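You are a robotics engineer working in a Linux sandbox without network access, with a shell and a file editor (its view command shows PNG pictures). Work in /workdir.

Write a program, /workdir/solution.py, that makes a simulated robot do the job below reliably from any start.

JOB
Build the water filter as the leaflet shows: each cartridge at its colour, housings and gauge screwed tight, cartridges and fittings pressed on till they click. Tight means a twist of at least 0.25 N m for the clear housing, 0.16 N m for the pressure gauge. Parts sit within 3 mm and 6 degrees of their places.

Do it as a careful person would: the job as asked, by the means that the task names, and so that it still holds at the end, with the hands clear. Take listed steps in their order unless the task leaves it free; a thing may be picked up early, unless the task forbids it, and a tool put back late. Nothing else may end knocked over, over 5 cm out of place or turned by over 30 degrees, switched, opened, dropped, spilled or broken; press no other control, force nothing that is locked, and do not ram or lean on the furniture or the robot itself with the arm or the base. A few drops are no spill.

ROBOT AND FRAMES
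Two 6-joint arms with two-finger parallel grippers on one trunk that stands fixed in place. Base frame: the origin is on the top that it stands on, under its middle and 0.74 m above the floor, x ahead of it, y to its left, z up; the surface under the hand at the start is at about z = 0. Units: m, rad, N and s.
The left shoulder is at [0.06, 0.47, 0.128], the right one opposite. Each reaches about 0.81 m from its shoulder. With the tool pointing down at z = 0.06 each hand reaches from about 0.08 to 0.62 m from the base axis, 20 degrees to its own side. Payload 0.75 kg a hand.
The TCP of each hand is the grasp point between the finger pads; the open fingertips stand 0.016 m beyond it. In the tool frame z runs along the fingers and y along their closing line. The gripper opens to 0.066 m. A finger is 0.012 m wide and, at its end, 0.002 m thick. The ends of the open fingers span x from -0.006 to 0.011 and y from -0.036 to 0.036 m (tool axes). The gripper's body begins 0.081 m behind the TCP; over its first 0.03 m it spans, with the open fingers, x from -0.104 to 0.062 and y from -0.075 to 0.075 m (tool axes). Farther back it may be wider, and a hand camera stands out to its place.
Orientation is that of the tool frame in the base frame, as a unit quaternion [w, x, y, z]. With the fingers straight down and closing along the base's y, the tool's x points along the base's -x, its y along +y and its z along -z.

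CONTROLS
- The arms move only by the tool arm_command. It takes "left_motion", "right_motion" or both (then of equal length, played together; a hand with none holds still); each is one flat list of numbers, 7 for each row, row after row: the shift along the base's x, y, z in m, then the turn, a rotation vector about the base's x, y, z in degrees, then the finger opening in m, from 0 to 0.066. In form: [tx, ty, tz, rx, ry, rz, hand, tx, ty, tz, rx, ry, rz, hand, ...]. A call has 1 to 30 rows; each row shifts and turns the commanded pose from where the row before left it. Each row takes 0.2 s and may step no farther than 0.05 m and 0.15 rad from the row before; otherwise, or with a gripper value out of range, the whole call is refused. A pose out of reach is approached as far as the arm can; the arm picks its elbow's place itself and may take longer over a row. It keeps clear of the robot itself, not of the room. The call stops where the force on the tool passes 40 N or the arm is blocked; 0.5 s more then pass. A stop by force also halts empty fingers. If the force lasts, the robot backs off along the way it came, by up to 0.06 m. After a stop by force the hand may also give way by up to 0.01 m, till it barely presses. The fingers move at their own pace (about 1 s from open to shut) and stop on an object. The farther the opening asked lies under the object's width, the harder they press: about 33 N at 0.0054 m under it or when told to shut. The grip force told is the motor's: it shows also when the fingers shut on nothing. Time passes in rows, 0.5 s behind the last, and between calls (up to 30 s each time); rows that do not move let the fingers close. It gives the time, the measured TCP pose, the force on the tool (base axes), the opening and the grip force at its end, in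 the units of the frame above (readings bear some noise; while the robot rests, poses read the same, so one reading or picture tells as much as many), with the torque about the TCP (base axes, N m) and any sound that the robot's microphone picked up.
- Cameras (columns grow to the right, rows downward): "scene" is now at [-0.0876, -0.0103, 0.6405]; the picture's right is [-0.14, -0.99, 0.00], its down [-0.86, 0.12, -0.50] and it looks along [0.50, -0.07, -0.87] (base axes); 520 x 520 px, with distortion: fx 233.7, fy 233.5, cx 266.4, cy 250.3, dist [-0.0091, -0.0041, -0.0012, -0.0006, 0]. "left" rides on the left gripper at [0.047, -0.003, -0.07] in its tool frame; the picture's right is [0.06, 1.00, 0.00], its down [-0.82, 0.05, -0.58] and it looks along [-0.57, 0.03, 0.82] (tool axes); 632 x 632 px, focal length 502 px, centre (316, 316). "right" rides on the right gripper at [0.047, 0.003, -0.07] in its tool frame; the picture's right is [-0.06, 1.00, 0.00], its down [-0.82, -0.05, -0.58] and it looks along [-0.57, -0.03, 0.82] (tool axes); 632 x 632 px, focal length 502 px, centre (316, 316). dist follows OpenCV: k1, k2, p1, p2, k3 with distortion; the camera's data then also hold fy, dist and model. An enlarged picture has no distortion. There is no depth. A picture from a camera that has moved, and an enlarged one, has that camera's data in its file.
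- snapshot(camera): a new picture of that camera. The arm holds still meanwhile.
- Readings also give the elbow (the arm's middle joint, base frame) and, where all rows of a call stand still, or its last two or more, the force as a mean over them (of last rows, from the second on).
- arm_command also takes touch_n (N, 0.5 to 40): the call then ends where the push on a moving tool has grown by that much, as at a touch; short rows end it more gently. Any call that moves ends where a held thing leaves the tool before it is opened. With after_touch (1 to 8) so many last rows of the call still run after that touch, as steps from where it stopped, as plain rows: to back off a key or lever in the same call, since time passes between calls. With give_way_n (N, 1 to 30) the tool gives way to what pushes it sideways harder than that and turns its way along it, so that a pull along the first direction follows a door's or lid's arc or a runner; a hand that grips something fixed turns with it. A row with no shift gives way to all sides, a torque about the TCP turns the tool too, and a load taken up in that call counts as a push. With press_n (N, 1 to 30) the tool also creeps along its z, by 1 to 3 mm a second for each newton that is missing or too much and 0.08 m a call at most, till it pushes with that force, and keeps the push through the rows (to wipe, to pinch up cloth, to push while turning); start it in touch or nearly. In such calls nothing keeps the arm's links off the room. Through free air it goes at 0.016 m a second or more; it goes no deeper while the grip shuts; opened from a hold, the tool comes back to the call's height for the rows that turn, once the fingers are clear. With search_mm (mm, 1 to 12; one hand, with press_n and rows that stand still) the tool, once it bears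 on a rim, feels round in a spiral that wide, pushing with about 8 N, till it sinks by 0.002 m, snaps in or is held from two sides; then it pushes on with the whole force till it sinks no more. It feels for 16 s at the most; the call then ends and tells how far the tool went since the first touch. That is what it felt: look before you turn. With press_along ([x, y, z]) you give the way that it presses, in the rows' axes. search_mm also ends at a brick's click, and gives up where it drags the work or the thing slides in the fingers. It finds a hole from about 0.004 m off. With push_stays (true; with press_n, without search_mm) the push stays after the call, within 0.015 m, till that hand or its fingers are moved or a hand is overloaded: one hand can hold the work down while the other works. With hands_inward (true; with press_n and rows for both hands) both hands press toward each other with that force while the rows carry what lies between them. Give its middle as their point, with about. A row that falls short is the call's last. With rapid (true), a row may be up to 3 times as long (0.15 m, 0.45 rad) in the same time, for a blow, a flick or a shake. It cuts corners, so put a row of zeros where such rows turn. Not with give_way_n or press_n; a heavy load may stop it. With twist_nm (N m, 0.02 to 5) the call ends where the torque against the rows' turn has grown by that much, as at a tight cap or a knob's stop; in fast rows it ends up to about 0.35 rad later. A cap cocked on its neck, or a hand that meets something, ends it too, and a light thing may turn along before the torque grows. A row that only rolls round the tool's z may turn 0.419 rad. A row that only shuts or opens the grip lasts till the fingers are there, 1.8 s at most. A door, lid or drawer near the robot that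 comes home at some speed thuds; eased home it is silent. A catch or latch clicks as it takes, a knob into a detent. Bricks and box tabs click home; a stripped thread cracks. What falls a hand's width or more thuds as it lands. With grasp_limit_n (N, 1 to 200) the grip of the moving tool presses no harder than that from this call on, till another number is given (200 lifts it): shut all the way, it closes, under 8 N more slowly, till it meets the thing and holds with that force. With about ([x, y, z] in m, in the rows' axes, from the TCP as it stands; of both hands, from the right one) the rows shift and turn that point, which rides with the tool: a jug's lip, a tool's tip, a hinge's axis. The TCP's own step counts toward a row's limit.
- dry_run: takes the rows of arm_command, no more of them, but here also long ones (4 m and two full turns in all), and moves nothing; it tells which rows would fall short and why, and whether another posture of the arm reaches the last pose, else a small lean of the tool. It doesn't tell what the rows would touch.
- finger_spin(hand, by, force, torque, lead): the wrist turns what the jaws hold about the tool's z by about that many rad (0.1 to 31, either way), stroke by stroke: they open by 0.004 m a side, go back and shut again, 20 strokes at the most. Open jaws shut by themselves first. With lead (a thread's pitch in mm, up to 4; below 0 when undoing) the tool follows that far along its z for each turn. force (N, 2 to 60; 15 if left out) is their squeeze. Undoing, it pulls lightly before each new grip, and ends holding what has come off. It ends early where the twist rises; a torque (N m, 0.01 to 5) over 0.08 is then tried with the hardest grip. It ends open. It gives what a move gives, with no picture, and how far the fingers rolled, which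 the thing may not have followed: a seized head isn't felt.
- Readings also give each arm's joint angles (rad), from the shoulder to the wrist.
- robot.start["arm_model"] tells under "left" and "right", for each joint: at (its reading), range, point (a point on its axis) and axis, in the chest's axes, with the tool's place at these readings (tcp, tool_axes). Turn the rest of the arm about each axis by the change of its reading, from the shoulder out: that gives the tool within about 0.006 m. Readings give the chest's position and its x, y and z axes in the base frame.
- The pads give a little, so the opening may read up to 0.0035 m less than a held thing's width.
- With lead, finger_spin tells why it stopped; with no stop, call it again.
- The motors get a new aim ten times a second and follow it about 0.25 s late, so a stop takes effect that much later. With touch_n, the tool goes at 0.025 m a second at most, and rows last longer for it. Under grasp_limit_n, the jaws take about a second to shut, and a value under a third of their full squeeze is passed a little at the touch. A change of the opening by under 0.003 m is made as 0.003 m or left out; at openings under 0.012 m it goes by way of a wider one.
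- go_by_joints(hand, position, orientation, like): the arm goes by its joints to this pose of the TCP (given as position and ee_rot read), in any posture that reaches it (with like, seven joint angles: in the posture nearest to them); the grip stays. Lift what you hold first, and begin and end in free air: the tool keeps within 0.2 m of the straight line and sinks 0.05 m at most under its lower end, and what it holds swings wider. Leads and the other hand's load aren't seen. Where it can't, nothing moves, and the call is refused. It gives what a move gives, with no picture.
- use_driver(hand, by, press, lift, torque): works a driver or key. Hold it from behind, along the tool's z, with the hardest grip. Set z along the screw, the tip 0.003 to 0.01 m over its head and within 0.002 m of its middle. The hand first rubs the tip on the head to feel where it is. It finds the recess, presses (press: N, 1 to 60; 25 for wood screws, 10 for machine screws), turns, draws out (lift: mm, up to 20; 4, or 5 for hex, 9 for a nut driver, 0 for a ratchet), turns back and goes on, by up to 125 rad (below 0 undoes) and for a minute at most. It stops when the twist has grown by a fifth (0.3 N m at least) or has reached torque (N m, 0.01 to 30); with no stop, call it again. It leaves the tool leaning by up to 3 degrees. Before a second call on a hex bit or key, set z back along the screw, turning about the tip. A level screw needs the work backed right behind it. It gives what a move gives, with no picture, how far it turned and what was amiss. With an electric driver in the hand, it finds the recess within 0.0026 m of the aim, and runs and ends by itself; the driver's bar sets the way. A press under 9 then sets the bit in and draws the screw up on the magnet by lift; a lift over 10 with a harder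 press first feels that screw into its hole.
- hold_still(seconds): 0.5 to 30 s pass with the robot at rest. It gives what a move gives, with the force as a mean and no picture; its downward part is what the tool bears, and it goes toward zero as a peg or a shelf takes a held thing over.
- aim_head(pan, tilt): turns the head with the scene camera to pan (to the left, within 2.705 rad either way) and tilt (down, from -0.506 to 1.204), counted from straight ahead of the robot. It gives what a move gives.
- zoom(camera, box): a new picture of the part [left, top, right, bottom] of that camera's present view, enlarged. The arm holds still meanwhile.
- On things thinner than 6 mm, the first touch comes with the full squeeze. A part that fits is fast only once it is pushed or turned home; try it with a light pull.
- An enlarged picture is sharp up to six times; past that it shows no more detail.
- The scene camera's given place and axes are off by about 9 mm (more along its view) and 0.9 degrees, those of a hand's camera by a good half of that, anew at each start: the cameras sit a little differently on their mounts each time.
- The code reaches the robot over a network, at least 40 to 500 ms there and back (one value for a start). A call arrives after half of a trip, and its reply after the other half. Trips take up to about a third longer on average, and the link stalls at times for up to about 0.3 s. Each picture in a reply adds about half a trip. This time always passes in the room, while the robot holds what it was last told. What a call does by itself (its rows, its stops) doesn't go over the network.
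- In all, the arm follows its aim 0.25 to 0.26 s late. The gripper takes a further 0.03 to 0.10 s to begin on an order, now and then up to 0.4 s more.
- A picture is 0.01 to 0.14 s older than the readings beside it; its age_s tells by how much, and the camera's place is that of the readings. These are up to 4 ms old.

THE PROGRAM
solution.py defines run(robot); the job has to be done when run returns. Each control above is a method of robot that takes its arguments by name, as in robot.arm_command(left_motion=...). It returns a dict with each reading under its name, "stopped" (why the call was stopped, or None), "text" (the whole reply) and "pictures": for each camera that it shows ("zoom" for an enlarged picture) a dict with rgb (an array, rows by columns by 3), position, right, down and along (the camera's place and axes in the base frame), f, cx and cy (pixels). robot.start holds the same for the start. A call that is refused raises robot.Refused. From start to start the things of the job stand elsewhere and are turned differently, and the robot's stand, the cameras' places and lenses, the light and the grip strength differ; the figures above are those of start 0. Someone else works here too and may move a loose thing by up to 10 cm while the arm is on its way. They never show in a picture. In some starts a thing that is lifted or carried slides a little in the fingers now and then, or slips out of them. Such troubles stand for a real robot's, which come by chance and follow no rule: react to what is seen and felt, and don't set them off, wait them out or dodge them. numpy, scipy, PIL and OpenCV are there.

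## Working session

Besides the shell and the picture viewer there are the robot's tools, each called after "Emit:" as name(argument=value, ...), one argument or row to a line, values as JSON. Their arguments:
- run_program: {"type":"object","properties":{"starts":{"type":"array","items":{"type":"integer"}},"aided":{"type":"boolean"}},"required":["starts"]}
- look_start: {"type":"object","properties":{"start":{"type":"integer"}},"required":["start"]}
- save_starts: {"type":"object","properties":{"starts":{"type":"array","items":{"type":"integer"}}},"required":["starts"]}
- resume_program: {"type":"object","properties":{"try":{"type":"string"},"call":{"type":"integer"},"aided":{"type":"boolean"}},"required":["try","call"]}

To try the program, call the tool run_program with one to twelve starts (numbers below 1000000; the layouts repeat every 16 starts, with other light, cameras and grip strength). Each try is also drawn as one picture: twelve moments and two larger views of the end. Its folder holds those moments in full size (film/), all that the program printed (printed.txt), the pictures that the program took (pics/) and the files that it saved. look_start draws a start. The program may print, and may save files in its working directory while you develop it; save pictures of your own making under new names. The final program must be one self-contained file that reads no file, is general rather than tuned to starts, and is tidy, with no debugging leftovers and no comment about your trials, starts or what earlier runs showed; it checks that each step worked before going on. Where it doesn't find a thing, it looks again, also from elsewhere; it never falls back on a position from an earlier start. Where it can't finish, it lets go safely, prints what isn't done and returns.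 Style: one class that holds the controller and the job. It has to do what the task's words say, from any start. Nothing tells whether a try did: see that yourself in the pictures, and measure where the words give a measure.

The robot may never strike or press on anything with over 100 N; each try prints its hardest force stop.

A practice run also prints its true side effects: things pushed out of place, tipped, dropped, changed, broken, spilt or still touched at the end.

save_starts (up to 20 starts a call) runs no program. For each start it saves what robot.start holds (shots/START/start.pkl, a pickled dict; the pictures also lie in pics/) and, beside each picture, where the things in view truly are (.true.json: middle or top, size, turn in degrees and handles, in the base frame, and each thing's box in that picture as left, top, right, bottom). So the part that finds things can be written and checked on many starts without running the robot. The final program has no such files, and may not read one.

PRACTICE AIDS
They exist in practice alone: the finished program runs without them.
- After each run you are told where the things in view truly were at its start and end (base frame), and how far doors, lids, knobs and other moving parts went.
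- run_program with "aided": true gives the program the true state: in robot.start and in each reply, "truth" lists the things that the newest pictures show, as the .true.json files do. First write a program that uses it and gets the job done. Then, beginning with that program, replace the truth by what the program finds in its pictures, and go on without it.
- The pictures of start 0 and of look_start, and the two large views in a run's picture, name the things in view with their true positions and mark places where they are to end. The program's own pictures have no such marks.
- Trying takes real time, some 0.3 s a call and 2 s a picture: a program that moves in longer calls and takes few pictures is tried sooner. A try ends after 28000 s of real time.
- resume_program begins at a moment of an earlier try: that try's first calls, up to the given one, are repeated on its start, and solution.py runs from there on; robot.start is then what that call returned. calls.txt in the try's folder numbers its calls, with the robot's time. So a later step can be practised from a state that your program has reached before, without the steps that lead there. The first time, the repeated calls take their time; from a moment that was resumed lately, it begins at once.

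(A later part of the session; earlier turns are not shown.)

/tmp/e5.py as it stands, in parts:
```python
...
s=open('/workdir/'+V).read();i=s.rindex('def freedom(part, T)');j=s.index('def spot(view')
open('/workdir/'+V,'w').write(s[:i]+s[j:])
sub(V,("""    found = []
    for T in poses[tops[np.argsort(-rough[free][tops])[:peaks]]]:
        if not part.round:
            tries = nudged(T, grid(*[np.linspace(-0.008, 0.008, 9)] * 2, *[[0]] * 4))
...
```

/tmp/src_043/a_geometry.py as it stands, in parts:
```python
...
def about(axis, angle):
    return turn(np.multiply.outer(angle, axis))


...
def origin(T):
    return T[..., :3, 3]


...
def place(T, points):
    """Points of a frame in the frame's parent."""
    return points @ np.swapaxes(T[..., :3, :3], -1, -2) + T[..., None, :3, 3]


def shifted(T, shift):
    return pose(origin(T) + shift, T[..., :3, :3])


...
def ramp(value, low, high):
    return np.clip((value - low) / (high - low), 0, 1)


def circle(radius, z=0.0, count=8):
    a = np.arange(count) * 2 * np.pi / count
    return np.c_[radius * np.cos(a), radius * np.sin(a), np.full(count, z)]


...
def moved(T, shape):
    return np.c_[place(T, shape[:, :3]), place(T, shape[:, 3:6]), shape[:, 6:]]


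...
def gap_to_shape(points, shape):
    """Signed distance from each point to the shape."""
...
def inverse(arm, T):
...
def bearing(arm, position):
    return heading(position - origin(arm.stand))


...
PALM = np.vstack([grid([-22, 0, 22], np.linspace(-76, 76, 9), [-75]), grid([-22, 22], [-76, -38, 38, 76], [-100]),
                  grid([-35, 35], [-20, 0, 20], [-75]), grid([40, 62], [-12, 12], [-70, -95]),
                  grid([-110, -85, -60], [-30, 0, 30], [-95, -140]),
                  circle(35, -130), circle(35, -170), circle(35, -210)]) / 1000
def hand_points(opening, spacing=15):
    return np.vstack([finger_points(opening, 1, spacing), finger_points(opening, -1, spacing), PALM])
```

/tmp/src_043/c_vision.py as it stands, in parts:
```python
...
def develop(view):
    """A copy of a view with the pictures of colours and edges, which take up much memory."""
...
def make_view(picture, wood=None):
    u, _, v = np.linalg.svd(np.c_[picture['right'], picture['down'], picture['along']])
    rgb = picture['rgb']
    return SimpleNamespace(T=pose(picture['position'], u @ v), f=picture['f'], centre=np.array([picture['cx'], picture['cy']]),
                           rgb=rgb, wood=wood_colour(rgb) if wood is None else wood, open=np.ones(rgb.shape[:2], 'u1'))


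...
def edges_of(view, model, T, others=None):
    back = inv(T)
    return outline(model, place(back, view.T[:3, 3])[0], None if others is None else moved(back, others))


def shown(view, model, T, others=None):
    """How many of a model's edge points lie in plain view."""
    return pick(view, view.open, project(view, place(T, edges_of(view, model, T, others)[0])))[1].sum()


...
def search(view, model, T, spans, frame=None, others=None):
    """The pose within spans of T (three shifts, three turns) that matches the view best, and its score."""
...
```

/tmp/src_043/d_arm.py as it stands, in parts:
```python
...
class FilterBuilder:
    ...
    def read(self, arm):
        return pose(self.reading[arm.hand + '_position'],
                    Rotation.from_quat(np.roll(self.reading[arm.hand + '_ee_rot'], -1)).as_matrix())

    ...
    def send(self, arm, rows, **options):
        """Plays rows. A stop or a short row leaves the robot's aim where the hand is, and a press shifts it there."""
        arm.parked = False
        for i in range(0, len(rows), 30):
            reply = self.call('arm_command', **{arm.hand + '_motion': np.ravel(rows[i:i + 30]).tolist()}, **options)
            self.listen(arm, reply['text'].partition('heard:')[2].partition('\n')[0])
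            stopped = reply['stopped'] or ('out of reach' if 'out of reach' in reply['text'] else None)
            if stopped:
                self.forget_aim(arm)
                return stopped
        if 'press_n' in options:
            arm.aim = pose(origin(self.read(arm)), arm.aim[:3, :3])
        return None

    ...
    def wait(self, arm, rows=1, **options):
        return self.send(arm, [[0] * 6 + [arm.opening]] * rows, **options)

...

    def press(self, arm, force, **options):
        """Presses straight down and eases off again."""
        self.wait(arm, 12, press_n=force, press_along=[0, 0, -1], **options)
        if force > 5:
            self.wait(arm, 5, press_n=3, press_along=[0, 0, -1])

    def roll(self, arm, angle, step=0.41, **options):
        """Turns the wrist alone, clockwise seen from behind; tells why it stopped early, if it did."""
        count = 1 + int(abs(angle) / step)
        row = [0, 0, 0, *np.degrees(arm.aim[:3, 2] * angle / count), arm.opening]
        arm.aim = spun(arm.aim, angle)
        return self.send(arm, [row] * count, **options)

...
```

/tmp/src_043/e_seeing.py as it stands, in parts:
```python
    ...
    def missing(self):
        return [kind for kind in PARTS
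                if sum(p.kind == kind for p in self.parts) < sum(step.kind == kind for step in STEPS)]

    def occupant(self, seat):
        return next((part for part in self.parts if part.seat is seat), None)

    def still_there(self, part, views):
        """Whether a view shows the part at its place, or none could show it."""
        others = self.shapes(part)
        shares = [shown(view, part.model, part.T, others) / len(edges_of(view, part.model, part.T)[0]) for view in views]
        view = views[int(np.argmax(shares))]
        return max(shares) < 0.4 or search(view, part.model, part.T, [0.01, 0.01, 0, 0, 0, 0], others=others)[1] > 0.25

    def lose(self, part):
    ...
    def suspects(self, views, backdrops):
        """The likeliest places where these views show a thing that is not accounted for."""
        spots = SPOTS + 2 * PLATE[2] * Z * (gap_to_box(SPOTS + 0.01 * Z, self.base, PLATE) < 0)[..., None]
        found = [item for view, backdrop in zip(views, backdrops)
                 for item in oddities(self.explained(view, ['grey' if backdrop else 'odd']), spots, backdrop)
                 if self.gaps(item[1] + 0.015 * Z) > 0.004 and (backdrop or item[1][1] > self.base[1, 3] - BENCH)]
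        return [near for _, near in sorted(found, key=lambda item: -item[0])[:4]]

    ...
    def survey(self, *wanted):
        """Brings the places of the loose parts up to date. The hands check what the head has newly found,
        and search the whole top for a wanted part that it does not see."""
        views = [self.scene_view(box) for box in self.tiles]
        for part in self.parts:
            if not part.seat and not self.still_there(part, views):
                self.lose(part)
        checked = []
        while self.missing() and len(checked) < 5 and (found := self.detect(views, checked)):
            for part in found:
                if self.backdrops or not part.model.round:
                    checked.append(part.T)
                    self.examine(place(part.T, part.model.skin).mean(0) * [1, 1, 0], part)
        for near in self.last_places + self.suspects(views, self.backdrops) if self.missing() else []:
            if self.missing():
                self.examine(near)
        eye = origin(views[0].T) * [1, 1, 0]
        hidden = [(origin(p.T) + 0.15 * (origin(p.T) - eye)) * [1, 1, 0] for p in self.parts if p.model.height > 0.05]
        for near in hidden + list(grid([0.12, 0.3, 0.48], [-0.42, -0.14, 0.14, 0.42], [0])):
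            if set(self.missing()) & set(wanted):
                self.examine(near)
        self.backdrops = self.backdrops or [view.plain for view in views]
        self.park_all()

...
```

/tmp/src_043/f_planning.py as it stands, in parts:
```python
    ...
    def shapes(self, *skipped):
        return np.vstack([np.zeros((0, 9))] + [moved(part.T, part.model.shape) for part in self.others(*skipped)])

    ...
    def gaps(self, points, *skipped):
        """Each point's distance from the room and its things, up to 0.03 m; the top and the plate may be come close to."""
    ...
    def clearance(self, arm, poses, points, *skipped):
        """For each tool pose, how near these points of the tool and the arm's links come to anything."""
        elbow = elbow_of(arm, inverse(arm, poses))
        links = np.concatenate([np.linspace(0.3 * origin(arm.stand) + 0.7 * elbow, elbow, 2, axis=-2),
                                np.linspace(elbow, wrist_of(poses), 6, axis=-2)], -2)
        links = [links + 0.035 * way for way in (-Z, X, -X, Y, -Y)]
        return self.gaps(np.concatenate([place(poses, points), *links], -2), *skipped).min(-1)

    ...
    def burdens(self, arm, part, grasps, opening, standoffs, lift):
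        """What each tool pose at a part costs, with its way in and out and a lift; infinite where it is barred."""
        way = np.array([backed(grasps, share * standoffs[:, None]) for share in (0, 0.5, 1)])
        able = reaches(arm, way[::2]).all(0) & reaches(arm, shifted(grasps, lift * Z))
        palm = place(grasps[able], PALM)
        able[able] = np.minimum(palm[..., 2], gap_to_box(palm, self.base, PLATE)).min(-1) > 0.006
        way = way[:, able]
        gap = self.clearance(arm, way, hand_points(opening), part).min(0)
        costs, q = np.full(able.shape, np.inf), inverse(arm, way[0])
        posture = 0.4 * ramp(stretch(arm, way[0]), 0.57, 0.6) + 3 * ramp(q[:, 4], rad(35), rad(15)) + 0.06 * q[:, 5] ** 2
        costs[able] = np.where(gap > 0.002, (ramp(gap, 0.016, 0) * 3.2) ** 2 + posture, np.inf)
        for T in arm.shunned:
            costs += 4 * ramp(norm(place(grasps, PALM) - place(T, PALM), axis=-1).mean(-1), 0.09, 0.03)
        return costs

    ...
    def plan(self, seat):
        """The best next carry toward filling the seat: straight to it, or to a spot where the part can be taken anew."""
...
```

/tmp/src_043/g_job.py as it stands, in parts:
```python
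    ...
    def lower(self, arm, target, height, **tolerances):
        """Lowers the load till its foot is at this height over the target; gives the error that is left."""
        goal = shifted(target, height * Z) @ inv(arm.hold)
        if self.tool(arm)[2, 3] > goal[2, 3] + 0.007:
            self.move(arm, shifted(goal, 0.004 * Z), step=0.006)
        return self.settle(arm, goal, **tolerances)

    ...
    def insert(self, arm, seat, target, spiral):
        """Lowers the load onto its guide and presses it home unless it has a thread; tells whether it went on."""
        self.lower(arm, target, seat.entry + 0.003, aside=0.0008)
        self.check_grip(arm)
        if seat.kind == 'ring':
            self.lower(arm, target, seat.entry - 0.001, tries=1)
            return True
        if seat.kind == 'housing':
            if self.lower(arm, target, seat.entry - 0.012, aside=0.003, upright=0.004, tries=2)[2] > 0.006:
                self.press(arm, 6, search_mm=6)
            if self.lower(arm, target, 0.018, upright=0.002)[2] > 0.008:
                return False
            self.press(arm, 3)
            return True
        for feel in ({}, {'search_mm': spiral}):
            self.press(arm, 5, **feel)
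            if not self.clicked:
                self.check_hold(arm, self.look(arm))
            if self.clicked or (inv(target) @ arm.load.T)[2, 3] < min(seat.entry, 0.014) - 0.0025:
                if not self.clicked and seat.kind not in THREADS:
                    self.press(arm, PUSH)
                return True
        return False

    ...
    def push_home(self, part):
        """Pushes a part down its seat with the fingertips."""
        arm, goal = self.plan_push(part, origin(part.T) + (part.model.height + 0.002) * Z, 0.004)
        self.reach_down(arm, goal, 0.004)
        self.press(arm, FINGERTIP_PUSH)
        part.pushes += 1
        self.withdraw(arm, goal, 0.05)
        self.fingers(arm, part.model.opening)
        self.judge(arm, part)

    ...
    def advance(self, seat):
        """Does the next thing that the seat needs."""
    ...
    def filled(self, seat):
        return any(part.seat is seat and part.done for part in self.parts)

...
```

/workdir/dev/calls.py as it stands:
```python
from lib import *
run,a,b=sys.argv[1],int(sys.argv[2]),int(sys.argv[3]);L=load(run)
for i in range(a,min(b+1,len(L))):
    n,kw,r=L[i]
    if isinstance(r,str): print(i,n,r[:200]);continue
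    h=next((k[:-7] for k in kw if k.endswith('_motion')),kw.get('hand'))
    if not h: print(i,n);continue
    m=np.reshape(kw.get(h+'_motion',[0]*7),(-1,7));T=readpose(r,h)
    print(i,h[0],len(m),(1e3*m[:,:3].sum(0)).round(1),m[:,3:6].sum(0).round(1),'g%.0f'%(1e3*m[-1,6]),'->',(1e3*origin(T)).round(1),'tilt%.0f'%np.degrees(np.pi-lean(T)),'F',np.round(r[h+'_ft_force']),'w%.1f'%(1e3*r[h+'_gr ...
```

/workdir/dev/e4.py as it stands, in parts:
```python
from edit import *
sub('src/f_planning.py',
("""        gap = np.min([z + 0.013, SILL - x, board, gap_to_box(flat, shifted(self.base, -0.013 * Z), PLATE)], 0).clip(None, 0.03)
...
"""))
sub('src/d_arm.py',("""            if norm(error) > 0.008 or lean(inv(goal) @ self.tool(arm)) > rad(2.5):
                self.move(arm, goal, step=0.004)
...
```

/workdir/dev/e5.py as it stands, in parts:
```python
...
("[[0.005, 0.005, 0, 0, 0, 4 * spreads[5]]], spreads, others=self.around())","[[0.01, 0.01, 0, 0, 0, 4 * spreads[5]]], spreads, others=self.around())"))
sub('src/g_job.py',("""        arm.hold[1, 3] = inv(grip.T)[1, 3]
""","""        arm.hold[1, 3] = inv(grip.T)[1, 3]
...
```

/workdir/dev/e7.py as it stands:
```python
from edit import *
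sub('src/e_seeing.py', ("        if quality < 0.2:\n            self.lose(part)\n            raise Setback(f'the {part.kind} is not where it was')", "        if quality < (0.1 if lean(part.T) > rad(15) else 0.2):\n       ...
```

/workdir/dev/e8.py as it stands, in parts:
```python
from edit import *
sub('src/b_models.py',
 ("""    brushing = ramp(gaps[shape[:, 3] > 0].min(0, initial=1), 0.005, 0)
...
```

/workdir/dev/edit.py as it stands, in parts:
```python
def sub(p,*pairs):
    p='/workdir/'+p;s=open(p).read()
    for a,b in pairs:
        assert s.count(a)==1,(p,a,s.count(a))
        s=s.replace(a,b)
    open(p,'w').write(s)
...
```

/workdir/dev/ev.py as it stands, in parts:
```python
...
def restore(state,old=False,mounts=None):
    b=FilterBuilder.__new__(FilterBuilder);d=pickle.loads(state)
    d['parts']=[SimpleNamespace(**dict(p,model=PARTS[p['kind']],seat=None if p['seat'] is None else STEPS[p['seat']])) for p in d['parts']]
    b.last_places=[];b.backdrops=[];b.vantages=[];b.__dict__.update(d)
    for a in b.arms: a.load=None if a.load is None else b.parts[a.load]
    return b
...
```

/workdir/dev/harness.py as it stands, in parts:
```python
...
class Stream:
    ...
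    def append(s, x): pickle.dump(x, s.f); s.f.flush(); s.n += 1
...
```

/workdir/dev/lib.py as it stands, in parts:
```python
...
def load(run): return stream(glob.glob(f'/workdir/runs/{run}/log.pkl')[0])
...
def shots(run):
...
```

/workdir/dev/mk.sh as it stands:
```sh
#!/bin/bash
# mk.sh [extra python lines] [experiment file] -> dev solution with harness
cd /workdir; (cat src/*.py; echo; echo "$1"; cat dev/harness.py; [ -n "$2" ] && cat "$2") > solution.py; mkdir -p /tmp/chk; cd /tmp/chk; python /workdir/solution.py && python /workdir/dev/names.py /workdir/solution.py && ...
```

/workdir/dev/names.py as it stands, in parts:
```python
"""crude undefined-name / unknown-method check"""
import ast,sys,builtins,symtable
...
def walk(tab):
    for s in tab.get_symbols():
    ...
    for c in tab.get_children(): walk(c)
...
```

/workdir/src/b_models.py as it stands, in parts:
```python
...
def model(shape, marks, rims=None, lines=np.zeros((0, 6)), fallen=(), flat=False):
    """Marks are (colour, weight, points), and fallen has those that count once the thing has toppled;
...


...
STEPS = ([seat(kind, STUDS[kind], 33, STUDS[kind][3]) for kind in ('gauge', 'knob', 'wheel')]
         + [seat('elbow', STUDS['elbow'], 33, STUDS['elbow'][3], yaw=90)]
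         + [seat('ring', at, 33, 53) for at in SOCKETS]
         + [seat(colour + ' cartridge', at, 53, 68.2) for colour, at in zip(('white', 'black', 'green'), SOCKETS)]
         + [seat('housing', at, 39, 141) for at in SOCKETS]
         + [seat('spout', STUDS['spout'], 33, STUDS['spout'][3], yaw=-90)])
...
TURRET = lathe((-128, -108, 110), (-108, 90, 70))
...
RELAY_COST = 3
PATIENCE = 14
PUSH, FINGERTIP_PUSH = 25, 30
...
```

```bash
cd /workdir/dev; cat > e9.py <<'E'
from edit import *
sub('src/d_arm.py',
 ("""        if stopped:
            arm.shunned.append(goals[-1])
            raise""","""        if stopped:
            arm.shunned += goals[-1:] * ('left the tool' not in stopped)
            raise"""),
 ('''    def press(self, arm, force, **options):
        """Presses straight down and eases off again."""
        self.wait(arm, 12, press_n=force, press_along=[0, 0, -1], **options)
''','''    def press(self, arm, force, sway=0.0, **options):
        """Presses straight down and eases off again. With sway the hand circles toward its shoulder under the load,
        which frees a part that binds on its guide."""
        loop = circle(sway, count=12) @ about(Z, bearing(arm, origin(arm.aim))).T
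        shifts = np.vstack([np.zeros((12, 3)), np.roll(loop, -1, 0) - loop][:1 + bool(sway)])
        self.send(arm, [[*shift, 0, 0, 0, arm.opening] for shift in shifts], press_n=force, press_along=[0, 0, -1], **options)
'''))
sub('src/g_job.py',
 ("self.press(arm, FINGERTIP_PUSH)","self.press(arm, FINGERTIP_PUSH, sway=0.005)"),
 ("self.lower(arm, target, seat.entry - 0.001, tries=1)","self.lower(arm, target, seat.entry + 0.0005, aside=0.0004, tries=4)"))
sub('src/f_planning.py',
 ("""        costs[able] = np.where(""","""        posture += 8 * ramp(gap_to_shape(place(way[0], PALM), moved(arm.stand, TURRET)).min(-1), 0.04, 0.015)
        costs[able] = np.where("""))
E
python e9.py; cat > x10.py <<'E'
def _assemble(self):
    seat=[s for s in STEPS if s.kind=='black cartridge'][0]
    for _ in range(4):
        self.advance(seat)
        if self.filled(seat): break
    print('pushes',self.occupant(seat).pushes,self.filled(seat))
FilterBuilder.assemble=_assemble
E
cd ..; dev/mk.sh "RESUME=('043_start207',480)" dev/x10.py; sed -n '478,483p' runs/043_start207/calls.txt | cut -c1-100; cd dev; cat > t100.py <<'E'
from ev import *
for run,i in(('043_start198',417),('043_start198',163)):
    S=pickle.load(open(f'/workdir/runs/{run}/states.pkl','rb'));i=min(S,key=lambda k:abs(k-i));b=restore(S[i])
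    seat=[s for s in STEPS if not b.filled(s)][0];p=b.plan(seat);T=p.part.T@p.grip.T
    print(seat.kind,p.cost,p.seat is not None,np.degrees(inverse(p.arm,T)).round(),gap_to_shape(place(T,PALM),moved(p.arm.stand,TURRET)).min())
E
python t100.py
```

```text
1913 /workdir/solution.py
478 1123.0 s arm_command
479 1124.0 s arm_command
480 1124.2 s snapshot
481 1130.1 s arm_command
482 1130.2 s zoom
483 1136.0 s arm_command
black cartridge 2.4729705280627927 True [ 87. -21. 148.  -9.  67. -27.] 0.036105383312336356
knob 0.6072035316759765 True [ -5. -18. 152.   6.  53.  32.] 0.03937140069388996
```

```bash
cd /workdir/dev; cat > e10.py <<'E'
from edit import *
sub('src/f_planning.py',
 ("place(way[0], PALM), moved(arm.stand, TURRET)).min(-1), 0.04, 0.015)","place(way[1], hand), moved(arm.stand, TURRET)).min(-1), 0.04, 0.015)"),
 ("""        way = way[:, able]
        gap = self.clearance(arm, way, hand_points(opening), part).min(0)""","""        way, hand = way[:, able], hand_points(opening)
        gap = self.clearance(arm, way, hand, part).min(0)"""),
 ("place(way[1], hand)","place(way[0], hand)"))
sub('src/b_models.py',("PATIENCE = 14","PATIENCE = 20"))
E
python e10.py; sed -i 's/place(T,PALM)/place(T,hand_points(p.grip.opening))/' t100.py; python t100.py; cd ..; dev/mk.sh "RESUME=('043_start207',480)" dev/x10.py
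```

```text
black cartridge 3.002530279208702 True [ 74. -19. 146.   0.  68.   0.] 0.03440875373515495
knob 1.3418228855011394 True [  2. -17. 151.  -0.  54.  -1.] 0.03690080544559658
1913 /workdir/solution.py
```

Emit:
resume_program(
  try="043_start207",
  call=480,
  aided=true,
)

```text
start 207: the program ran to its end; ended at 1160 s after 15 calls; force stops 0; side effects: none; picture: runs/044_start207/film.png
truly, at the start (base frame, m): red seal ring middle [0.482, 0.093, 0.015], turned -91.0 degrees; red seal ring middle [0.481, 0.021, 0.015], turned -91.0 degrees; red seal ring middle [0.479, -0.051, 0.015], turned -91.0 degrees; white cartridge middle [0.408, 0.28, 0.044], turned 84.0 degrees; clear housing middle [0.25, -0.254, 0.064], turned 26.0 degrees; black cartridge middle [0.244, 0.232, 0.044], turned 153.0 degrees; clear housing middle [0.413, -0.287, 0.064], turned 34.0 degrees; green cartridge middle [0.476, 0.229, 0.044], turned 59.0 degrees; clear housing middle [0.55, -0.2, 0.064], turned -35.0 degrees; inlet elbow middle [0.138, 0.329, 0.018], turned 121.0 degrees; blue knob middle [0.057, -0.213, 0.014], turned -71.0 degrees; yellow month wheel middle [0.13, 0.048, 0.007], turned -39.0 degrees; pressure gauge middle [0.343, 0.418, 0.017], turned 158.0 degrees; filter base middle [0.365, 0.0, 0.035], turned -90.0 degrees; leaflet middle [0.629, 0.32, 0.133], turned -90.0 degrees; ring rest middle [0.481, 0.021, 0.006], turned -91.0 degrees
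truly, at the end (base frame, m): red seal ring middle [0.384, 0.0, 0.036], turned -87.0 degrees; red seal ring middle [0.383, 0.083, 0.036], turned -123.0 degrees; red seal ring middle [0.385, -0.081, 0.036], turned -22.0 degrees; white cartridge middle [0.384, 0.083, 0.097], turned 71.0 degrees; clear housing middle [0.25, -0.254, 0.064], turned 26.0 degrees; black cartridge middle [0.385, 0.0, 0.097], turned 148.0 degrees; clear housing middle [0.413, -0.287, 0.064], turned 34.0 degrees; green cartridge middle [0.476, 0.229, 0.044], turned 59.0 degrees; clear housing middle [0.55, -0.2, 0.064], turned -35.0 degrees; inlet elbow middle [0.398, 0.166, 0.051], turned -89.0 degrees; blue knob middle [0.327, -0.152, 0.047], turned -121.0 degrees; swan neck spout middle [0.39, -0.44, 0.07], turned 120.0 degrees; yellow month wheel middle [0.318, 0.0, 0.04], turned -94.0 degrees; pressure gauge middle [0.325, 0.152, 0.05], turned 129.0 degrees; foot gasket middle [0.265, -0.56, 0.014], turned -90.0 degrees; slip ring middle [0.265, -0.63, 0.016], turned -90.0 degrees
pushes 1 True
Not done: green cartridge, housing, housing, housing, spout
cpu 3 237 MB
```

```bash
cd /workdir/dev; python calls.py 044_start207 5 12 | cut -c1-170; python - <<'E'
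from lib import *
for n,kw,r in load('044_start207'):
    if kw.get('press_n',0)>20: print([l for l in r['text'].split('\n') if 'heard' in l], r['t'])
E
grep "== black" ../runs/041_start167/trace.txt | head -3; cd ..; n=$(grep "== black" runs/041_start167/trace.txt | sed -n 2p | cut -d' ' -f1); dev/mk.sh "RESUME=('041_start167',$n)" dev/x10.py
```

```text
5 l 5 [  3.1  -2.4 -14.4] [ 0.1  0.3 -0. ] g4 -> [381.2  -1.  164.5] tilt16 F [-3.  3. -1.] w3.5  
6 l 3 [2.1 0.3 0.3] [ 0.1 -0.6  0. ] g4 -> [382.9  -0.7 164.8] tilt17 F [-2.  2.  1.] w3.9  
7 l 24 [-0.  0.  0.] [0. 0. 0.] g4 -> [383.2  -3.7 160.4] tilt22 F [-9. 13. 27.] w3.9 {'press_n': 30, 'press_along': [0, 0, -1]} 
8 l 5 [0. 0. 0.] [0. 0. 0.] g4 -> [383.1  -2.9 160.2] tilt19 F [-3.  4. 11.] w3.9 {'press_n': 3, 'press_along': [0, 0, -1]} 
9 l 8 [-0.4  4.2 29.1] [-0.4  0.3  0. ] g4 -> [383.    3.9 170. ] tilt17 F [-3.  3. -2.] w3.5  
10 l 4 [-3.9 -1.4  9.7] [ 0.2 -0.1  0.2] g4 -> [380.8   3.5 179.6] tilt16 F [-4.  4. -2.] w3.5  
11 l 4 [-7.1 11.7 46.3] [-1.2 -0.8  0.1] g4 -> [375.9  12.4 214. ] tilt17 F [ 2. -2. -1.] w3.5  
12 l 1 [0. 0. 0.] [0. 0. 0.] g60 -> [375.1  12.3 217.3] tilt17 F [ 2. -2.  1.] w60.5  
['heard: snap'] 1144.4
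536 == black cartridge t1016 cpu124
564 == black cartridge t1064 cpu130
577 == black cartridge t1092 cpu134
1913 /workdir/solution.py
```

Emit:
resume_program(
  try="041_start167",
  call=564,
  aided=true,
)

```text
start 167: the program ran to its end; ended at 1103 s after 15 calls; force stops 0; side effects: none; picture: runs/045_start167/film.png
truly, at the start (base frame, m): red seal ring middle [0.482, 0.043, 0.015], turned -90.0 degrees; red seal ring middle [0.482, -0.029, 0.015], turned -90.0 degrees; red seal ring middle [0.482, -0.101, 0.015], turned -90.0 degrees; white cartridge middle [0.386, 0.256, 0.044], turned 96.0 degrees; clear housing middle [0.067, -0.17, 0.064], turned -167.0 degrees; black cartridge middle [0.194, 0.232, 0.044], turned 80.0 degrees; clear housing middle [0.282, -0.254, 0.064], turned -178.0 degrees; green cartridge middle [0.447, 0.228, 0.044], turned -76.0 degrees; clear housing middle [0.571, -0.27, 0.064], turned 163.0 degrees; inlet elbow middle [0.196, -0.064, 0.018], turned -77.0 degrees; blue knob middle [0.276, -0.377, 0.014], turned -57.0 degrees; swan neck spout middle [0.18, -0.258, 0.07], turned 66.0 degrees; yellow month wheel middle [0.31, 0.304, 0.007], turned 106.0 degrees; pressure gauge middle [0.452, 0.368, 0.017], turned -48.0 degrees; filter base middle [0.365, 0.0, 0.035], turned -90.0 degrees; ring rest middle [0.482, -0.029, 0.006], turned -90.0 degrees
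truly, at the end (base frame, m): red seal ring middle [0.383, 0.082, 0.036], turned -124.0 degrees; red seal ring middle [0.385, -0.081, 0.036], turned -59.0 degrees; red seal ring middle [0.384, 0.001, 0.036], turned -126.0 degrees; white cartridge middle [0.383, 0.083, 0.097], turned 68.0 degrees; clear housing middle [0.067, -0.17, 0.064], turned -167.0 degrees; black cartridge middle [0.383, 0.001, 0.097], turned 86.0 degrees; clear housing middle [0.282, -0.254, 0.064], turned -178.0 degrees; green cartridge middle [0.447, 0.228, 0.044], turned -76.0 degrees; clear housing middle [0.571, -0.27, 0.064], turned 163.0 degrees; inlet elbow middle [0.397, 0.167, 0.051], turned -89.0 degrees; blue knob middle [0.327, -0.152, 0.047], turned 91.0 degrees; swan neck spout middle [0.18, -0.258, 0.07], turned 66.0 degrees; yellow month wheel middle [0.317, 0.0, 0.04], turned 113.0 degrees; pressure gauge middle [0.324, 0.152, 0.05], turned -82.0 degrees; foot gasket middle [0.265, -0.56, 0.014], turned -90.0 degrees; slip ring middle [0.265, -0.63, 0.016], turned -90.0 degrees
pushes 1 True
Not done: green cartridge, housing, housing, housing, spout
cpu 6 241 MB
```

```bash
cd /workdir/dev; cat > t101.py <<'E'
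from ev import *
import collections
R=collections.defaultdict(lambda:([],[]));rng=np.random.default_rng(0)
for run in sorted(glob.glob('/workdir/runs/043_*')):
    run=run.split('/')[-1];S=pickle.load(open(f'/workdir/runs/{run}/states.pkl','rb'));SH=[s for s in shots(run) if s.name=='zoom']
    for i in list(S)[:9:3]:
        b=restore(S[i]);Zs=[s for s in SH if i<s.i<i+8][1:3]
        if len(Zs)<2: continue
        views=[]
        for s in Zs: v=make_view(s.pic);v.T=b.scene_fix@v.T;views.append(develop(v))
        for p in b.parts:
            if p.seat: continue
            o=b.shapes(p)
            for k in (0,1,1):
                a=rng.uniform(0,6.28);T=shifted(p.T,k*rng.uniform(.03,.1)*np.array([np.cos(a),np.sin(a),0]))
                if k and b.gaps(place(T,p.model.skin),p).min()<.003: continue
                sh=[shown(v,p.model,T,o)/len(edges_of(v,p.model,T)[0]) for v in views]
                if max(sh)>=.4: R[p.kind][k].append(search(views[int(np.argmax(sh))],p.model,T,[.01,.01,0,0,0,0],others=o)[1])
for k,(a,b) in R.items(): print(k,'there',np.sort(a)[:5].round(2),'empty',np.sort(b)[-5:].round(2),len(b))
E
python t101.py
```

```text
housing there [0.56 0.57 0.66 0.66 0.66] empty [0.02 0.03 0.05 0.12 0.14] 94
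green cartridge there [0.65 0.66 0.71 0.72 0.72] empty [-0.28 -0.26 -0.25 -0.1  -0.03] 19
black cartridge there [0.6  0.63 0.63 0.63 0.72] empty [0.   0.06 0.07 0.07 0.09] 35
ring there [0.66 0.66 0.66 0.66 0.67] empty [-0.25 -0.24 -0.23 -0.22 -0.17] 46
knob there [0.07 0.68 0.74 0.76 0.77] empty [-0.39 -0.38 -0.36 -0.32 -0.3 ] 16
wheel there [0.75 0.76 0.76 0.77 0.78] empty [-0.35 -0.34 -0.32 -0.31 -0.3 ] 26
gauge there [0.78 0.82 0.86 0.87 0.88] empty [-0.36 -0.35 -0.31 -0.27 -0.26] 14
white cartridge there [0.54 0.55 0.55 0.65 0.65] empty [-0.18 -0.17 -0.12 -0.11 -0.11] 30
elbow there [0.4  0.41 0.48 0.51 0.51] empty [-0.38 -0.37 -0.37 -0.37 -0.19] 31
spout there [0.24 0.25 0.35 0.36 0.36] empty [-0.31 -0.3  -0.28 -0.23 -0.2 ] 36
```

```bash
cd /workdir/dev; cat > e11.py <<'E'
from edit import *
sub('src/e_seeing.py',
 ("""        return max(shares) < 0.4 or search(view, part.model, part.T, [0.01, 0.01, 0, 0, 0, 0], others=others)[1] > 0.25
""","""        faintest = 0.25 if part.model.round else 0.05
        return max(shares) < 0.4 or search(view, part.model, part.T, [0.01, 0.01, 0, 0, 0, 0], others=others)[1] > faintest
"""),
 ("""        for near in self.last_places + self.suspects(views, self.backdrops) if self.missing() else []:
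""","""        suspects = self.suspects(views, self.backdrops) if self.missing() else []
        for near in self.last_places + suspects + 2 * self.last_places[:1]:
"""))
E
python e11.py; cd ..; cat src/*.py > /tmp/all.py; awk 'length>120{n++} END{print n}' /tmp/all.py; python - <<'E'
import ast,re,collections
s=open('/tmp/all.py').read();t=ast.parse(s)
defs=[n.name for n in ast.walk(t) if isinstance(n,ast.FunctionDef)]+[x.id for n in t.body if isinstance(n,ast.Assign) for tg in n.targets for x in ast.walk(tg) if isinstance(x,ast.Name)]
print([d for d in defs if len(re.findall(r'\b'+d+r'\b',s))<2])
attrs=collections.Counter(n.attr for n in ast.walk(t) if isinstance(n,ast.Attribute) and isinstance(n.ctx,ast.Load))
print({n.attr for n in ast.walk(t) if isinstance(n,ast.Attribute) and isinstance(n.ctx,ast.Store) and not attrs[n.attr]})
print({k.arg for n in ast.walk(t) if isinstance(n,ast.Call) and getattr(n.func,'id','')=='SimpleNamespace' for k in n.keywords if k.arg and not attrs[k.arg]})
for f in ast.walk(t):
    if isinstance(f,ast.FunctionDef):
        used={n.id for n in ast.walk(f) if isinstance(n,ast.Name) and isinstance(n.ctx,ast.Load)}
        un=[a.arg for a in f.args.args if a.arg not in used]+[n.id for n in ast.walk(f) if isinstance(n,ast.Name) and isinstance(n.ctx,ast.Store) and n.id not in used and n.id!='_']
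        if un: print(f.name,un)
E
which black ruff yapf autopep8 pycodestyle flake8; for f in src/*.py; do awk -v f=$f 'length>120{print substr(f,5,1) FNR ": " length}' $f; done | tr '\n' ' '
```

```text
69
['__init__']
set()
set()
a193: 124 b13: 124 b14: 127 b21: 132 b31: 125 b51: 136 b57: 125 b71: 136 b72: 131 b97: 121 b107: 124 b117: 133 b123: 126 b125: 122 b132: 142 b157: 132 b170: 124 c24: 135 c33: 128 c35: 121 c52: 127 c150: 122 c285: 124 c295: 126 c305: 131 c310: 121 c319: 128 c326: 125 c333: 124 c334: 125 d73: 125 d88: 126 e15: 122 e24: 126 e48: 127 e74: 122 e81: 122 e102: 125 e172: 133 e190: 121 e193: 123 e203: 138 e210: 137 e212: 142 e215: 121 e237: 125 e242: 128 e253: 122 e257: 122 e339: 126 e350: 134 e363: 143 f11: 123 f17: 129 f41: 124 f87: 121 f107: 124 f110: 121 f126: 122 f138: 121 f150: 129 f156: 122 f161: 131 f189: 135 g173: 127 g238: 133 g280: 123 g284: 124 g291: 135 which: no black in (/usr/local/sbin:/usr/local/bin:/usr/sbin:/usr/bin:/sbin:/bin)
which: no ruff in (/usr/local/sbin:/usr/local/bin:/usr/sbin:/usr/bin:/sbin:/bin)
which: no yapf in (/usr/local/sbin:/usr/local/bin:/usr/sbin:/usr/bin:/sbin:/bin)
which: no autopep8 in (/usr/local/sbin:/usr/local/bin:/usr/sbin:/usr/bin:/sbin:/bin)
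which: no pycodestyle in (/usr/local/sbin:/usr/local/bin:/usr/sbin:/usr/bin:/sbin:/bin)
which: no flake8 in (/usr/local/sbin:/usr/local/bin:/usr/sbin:/usr/bin:/sbin:/bin)
```

```bash
cd /workdir/dev; rm -rf /tmp/src_046; cp -r ../src /tmp/src_046; cat > wrap.py <<'E'
import glob,io,tokenize,ast,sys
W=120
def one(text):
    lines=text.split('\n');toks=list(tokenize.generate_tokens(io.StringIO(text).readline))
    stack=[];cands={}
    for k,t in enumerate(toks):
        r=t.start[0]
        if stack and toks[k-1].end[0]==r and len(lines[r-1])>W:
            pen=0 if t.string in('for','if','or','and','else') else 1 if toks[k-1].string==',' else 2 if t.string in('+','-') and toks[k-1].end[1]<t.start[1] and toks[k+1].start[1]>t.end[1] else None
            if pen is not None and t.string not in ')]':
                ind=stack[-1];first=lines[r-1][:t.start[1]].rstrip();rest=' '*ind+lines[r-1][t.start[1]:]
                if len(first)<=W and len(rest)<=W and ind<t.start[1]-8: cands.setdefault(r,[]).append((len(stack)*10+3*pen+abs(len(first)-95)/25,first,rest))
        if t.type==tokenize.OP and t.string in '([{': stack.append(t.end[1])
        elif t.type==tokenize.OP and t.string in ')]}': stack.pop()
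    for r in sorted(cands,reverse=True):
        _,a,b=min(cands[r]);lines[r-1:r]=[a,b];print(a);print(b)
    return '\n'.join(lines)
import textwrap
for f in sorted(glob.glob('/workdir/src/*.py')):
    s=open(f).read();pre='class A:\n' if f.split('/')[-1][0] in 'efg' else ''
    n=one(pre+s)[len(pre):];assert ast.dump(ast.parse(pre+s))==ast.dump(ast.parse(pre+n));open(f,'w').write(n)
E
python wrap.py; echo ------; awk 'length>120{print substr(FILENAME,8,1) ": " $0}' ../src/*.py
```

```text
    legs = np.c_[np.diff(origin(aims), axis=0),
                 Rotation.from_matrix(aims[1:, :3, :3] @ inv(aims[:-1, :3, :3])).as_rotvec()]
    return SimpleNamespace(kind=kind, T=spun(pose(np.array([*at[:2], home]) / 1000), rad(yaw)),
                           entry=(entry - home) / 1000)
FINGERS = model(np.zeros((0, 9)),
                [('black', 1, grid([0, 5], [-35, 35], [0, 10])), ('black', -1, grid([0, 5], [-29, 29], [8, 14]))],
        waist=25, rests=[(97, 80), (97, -80), (180, 0)],
                        fallen=[('grey', 1, [*circle(8, 8), *circle(6, 25)]), ('blue', 0.5, [(26, 0, 25)])]),
        waist=23, rests=[(56, 0), (90, 0), (180, 0)],
                        fallen=[('odd', 1, circle(15, 22)), ('yellow', 0.5, circle(7, 2))]),
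        lathe((0, 14, 10.5), (14, 32, 20), (32, 34, 20, 17.3)),
                        [('white', 1, circle(10, 34)), ('white', -1, circle(23, 34))],
        waist=19, rests=[(66, 0), (90, 0), (180, 0)], bored=True,
                       fallen=[('blue', 1, [*circle(9, 2), *circle(14, 20)])], flat=True),
        waist=92, rests=[(90, 0)],
                          fallen=[('grey', 1, axis_points(30, 60, 90, 120)), ('white', 1, axis_points(114, 124))]),
                      waist=52, rests=[(90, 0), (65, 0)], bored=True,
                      fallen=[(tint, 1, axis_points(8, 26, 44, 62, 80))])
        probes = np.vstack([hand_points(width + 0.004, 9),
                            *[hand_points(opening, 9) - back * Z for back in (0.015, 0.03, 0.045)]])
        tool = inv(T) @ shifted(tool, max(points[:, 2].min() + 0.003
                                          - place(tool, hand_points(width)[:-len(PALM)])[:, 2].min(), 0) * Z)
    return SimpleNamespace(T=part.grasps[index, yaw], width=part.width, opening=part.opening,
                           standoff=part.standoffs[index])
    part.width, part.opening, part.steepest = width / 1000, min((width + (14 if wall else 24)) / 1000,
                                                                WIDEST), rad(steepest)
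    return SimpleNamespace(shape=shape, lines=lines, rims=rims
                           or [(1, 1)] * len(shape), marks=marks, fallen=fallen, flat=flat,
    marks, fallen = ([(tint, weight, np.array(points) / 1000) for tint, weight, points in some]
                     for some in (marks, fallen))
    odd = view.tints['odd'] * (ramp(abs(view.shade - develop(backdrop).shade).max(-1), 0.08, 0.2)
                               if backdrop else view.open)
            T = np.concatenate(tries)[np.argmax([score(view, part, t, max(0.0012 / pixel_size(view, T), 1))
                                                 for t in tries])]
    rough[free] = 0.5 * colour[colour > 0.1] + edge_scores(view, edges, poses,
                                                           0.002 / pixel_size(view, poses[len(poses) // 2]))
        T = np.concatenate(tries)[np.argmax([score(view, part, poses, max(step / 2 / pixel_size(view, T), 1))
                                             for poses in tries])]
    return (quality + contrast) * (quality > 0.33
                                   and pick(view, mask, project(view, place(T, part.skin)))[1].mean() > 0.75)
    return np.concatenate([edge_score(view, edges, some, sigma)
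                           for some in np.array_split(poses, 1 + len(poses) // 200)])
    return SimpleNamespace(T=pose(picture['position'], u @ v), f=picture['f'],
                           centre=np.array([picture['cx'], picture['cy']]),
        cv2.fillPoly(rgb, [np.vstack([bay[:1] if fill else bay for bay, fill in zip(bays, small)])],
                     cv2.mean(rgb, mask))
        bays = [contour[np.arange(a, b + 1) % len(contour)]
                for a, b in zip(corners, [*corners[1:], corners[0] + len(contour)])]
    return dict(red=ramp(r / g, 1.7, 2.2), green=green, blue=blue * ramp(b - g, 0.05, 0.15),
                grey=grey, white=grey * ramp(g, 0.9, 1.5),
        self.send(arm, [[*shift, 0, 0, 0, arm.opening] for shift in shifts], press_n=force,
                  press_along=[0, 0, -1], **options)
            T, quality = fit(view, part.model, shifted(home, 0.006 * Z),
                             [[aside, aside, 0.009, 0, 0, 0.4 * spin] for aside in (0.001, 0.006)],
            way, tilt, offset, height = grid(YAWS, rad([0, 8, 16, 22, 28, 34]), [0, 0.003, 0.006, 0.01],
                                             np.arange(0, 0.023, 0.003)).T
                  [0.002, 0.001, 0.004, 0, 0.1 if spin else 0.4, 0.6 * spin],
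                  [0.004, 0, 0.3 * part.model.height, 0, 0.15, 0]]
        if found and np.ptp([lean(part.T)
                             for _, part in found]) > rad(10) and (other := self.look_over(near + 0.01 * Z)):
            again = fit(other, part.model, part.T, [[0.01, 0.01, 0, 0, 0, 4 * spreads[5]]],
                        spreads, others=self.around())
                    yield merit(sight, looks, T, quality) - 2 * max(uneven - 0.05,
                                                                    0) * (abs(T[2, 2]) > 0.95), new_part(kind, T)
                                        [edge > -0.7 * looks.radius, edge < 0.8 * looks.radius, edge > 0
                                         and kind == 'ring'])
                if quality > 0.3 and kind in self.missing() and all(norm((T - other)[:2, 3]) > 0.025
                                                                    for other in taken):
            found = [item for view in views
                     for item in spot(view, PARTS[kind], spots + REST_HEIGHT * Z * (kind == 'ring'), 5, self.shapes())]
        spots = np.where((self.gaps(SPOTS + 0.02 * Z) > 0.008) & (SPOTS[..., 1] > self.base[1, 3] - BENCH),
                         1, np.nan)[..., None] * SPOTS
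        explain(view, [place(self.base, grid([-0.07, 0.07], [-0.19, 0.19], [0, 0.033])),
                       *map(skin, moved(self.base, BASE.shape))], plate)
        return max(shares) < 0.4 or search(view, part.model, part.T, [0.01, 0.01, 0, 0, 0, 0],
                                           others=others)[1] > faintest
        shares = [shown(view, part.model, part.T, others) / len(edges_of(view, part.model, part.T)[0])
                  for view in views]
        T, quality = fit(self.scene_view(self.base_box), whole, self.base,
                         [[0.004, 0.004, 0, 0, 0, 0.02], [0.1, 0.1, 0, 0, 0, 0.3]],
                        take_in(view, fit(view, BASE, self.base, [[0.004, 0.004, 0, 0, 0, 0]],
                                          [0.002] * 3 + [0.005] * 3)[0])
        poses = self.viewpoints(arm, targets, [0, 30, -30, 60, -60, 90, -90, 120, -120],
                                [0, 15, -20], [0.26, 0.22, 0.18])
        T, quality = max((fit(view, FINGERS, pose(shift * Z), [[0.016, 0.016, 0.005, 0, 0, 0]],
                              [0.003] * 3 + [0.008] * 3)
        view.joints, view.mount, view.width = inverse(arm.told,
                                                      self.read(arm)), inv(self.read(arm)) @ view.T, self.width(arm)
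            cover(fingers,
                  project(view, place(forward(arm, view.joints + arm.errors[0]), points[points[:, 2] > -0.045])))
                options.append((cost, arm, inv(part.T) @ grasp,
                                inv(part.T) @ starts[np.argmax(stretch(arm, starts) < REACH - 0.004)]))
        onward = np.min([self.burdens(arm, part, frames @ tilted, WIDEST, standoffs, 0.02) for arm in self.arms],
                        0).clip(None, 20)
            taking = self.burdens(arm, part, (part.T @ grip.T)[None, None], grip.opening,
                                  np.array([grip.standoff]), 0.02).item()
                    costs = self.pairings(model, taking, there[arm.side > 0]) + (onward.min()
                                                                                 if model.round else onward)
            plans.append(SimpleNamespace(cost=costs.min(), part=part, arm=arm, seat=seat,
                                         target=spun(target, YAWS[spin]),
        return spots[(room > 0.015) & (gap_to_box(spots, self.base, PLATE) > 0.06) & (abs(spots[:, 1]) < spots[:, 0]
                                                                                      + 0.1)]
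        posture = 0.4 * ramp(stretch(arm, way[0]), 0.57, 0.6) + 3 * ramp(q[:, 4], rad(35),
                                                                         rad(15)) + 0.06 * q[:, 5] ** 2
            return [drawn_in(arm, shifted(T, rise * Z)) for rise in np.linspace(0, height - T[2, 3], 4)[1:]
                    if rise > 0.002]
        for shape in [MAST, *(moved(arm.stand, TURRET) for arm in self.arms),
                      *np.split(moved(self.base, BASE.shape), [3, 6, 9]),
        while due := [i for i, seat in enumerate(steps) if not self.filled(seat)
                      and (tries[i] < PATIENCE or not self.occupant(seat))]:
        return [seat for _, like in itertools.groupby(STEPS, lambda seat: seat.kind)
                for seat in sorted(like, key=nearness)]
            finish = {'gauge': self.screw, 'housing': self.screw, 'ring': self.stroke_ring,
                      'elbow': self.align, 'spout': self.align}
------
b:     Once it has fallen it rests at one of the (lean, roll) and is taken by its waist; a bored part's ends differ by a hole alone."""
b:     costs = (tilts / 16) ** 2 + 0.1 * (tilts < 0) + 0.5 * ranks[:, None] + 3 * brushing + 5 * blind + 3 * faceted * (YAWS % np.pi > 0.1)
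c:     """The best match, and its score, of a part that rests as T has it, but turned any way and shifted by up to its radius."""
c:     """Upright poses, with their scores, where the view shows a part; spots is a map of places, NaN where none can be."""
c:     """The places on a map of spots, likeliest first, that show something other than wood and other than a backdrop does."""
d:                 if sound == 'pop' and part.kind not in ('ring', *THREADS) and norm((part.T - self.tool(arm))[:2, 3]) < 0.035:
e:         """Fits an arm's errors so that its views show the base, and the fingers, where they are; gives the views it trusts."""
f:         """Each point's distance from the room and its things, up to 0.03 m; the top and the plate may be come close to."""
f:         """The best next carry toward filling the seat: straight to it, or to a spot where the part can be taken anew."""
f:                     outlook = 4 * miss[0] / tipping if miss[0] < tipping else 14 + 20 * (T[2, 2] < -0.9) + 10 * miss.min()
g:         """Takes hold of a fitting on its seat, turns it the right way, and beyond if a click holds it, and presses it home."""
g:         """The leaflet's steps; of like parts, the one that is hardest to reach comes first, while it has no neighbours."""
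```

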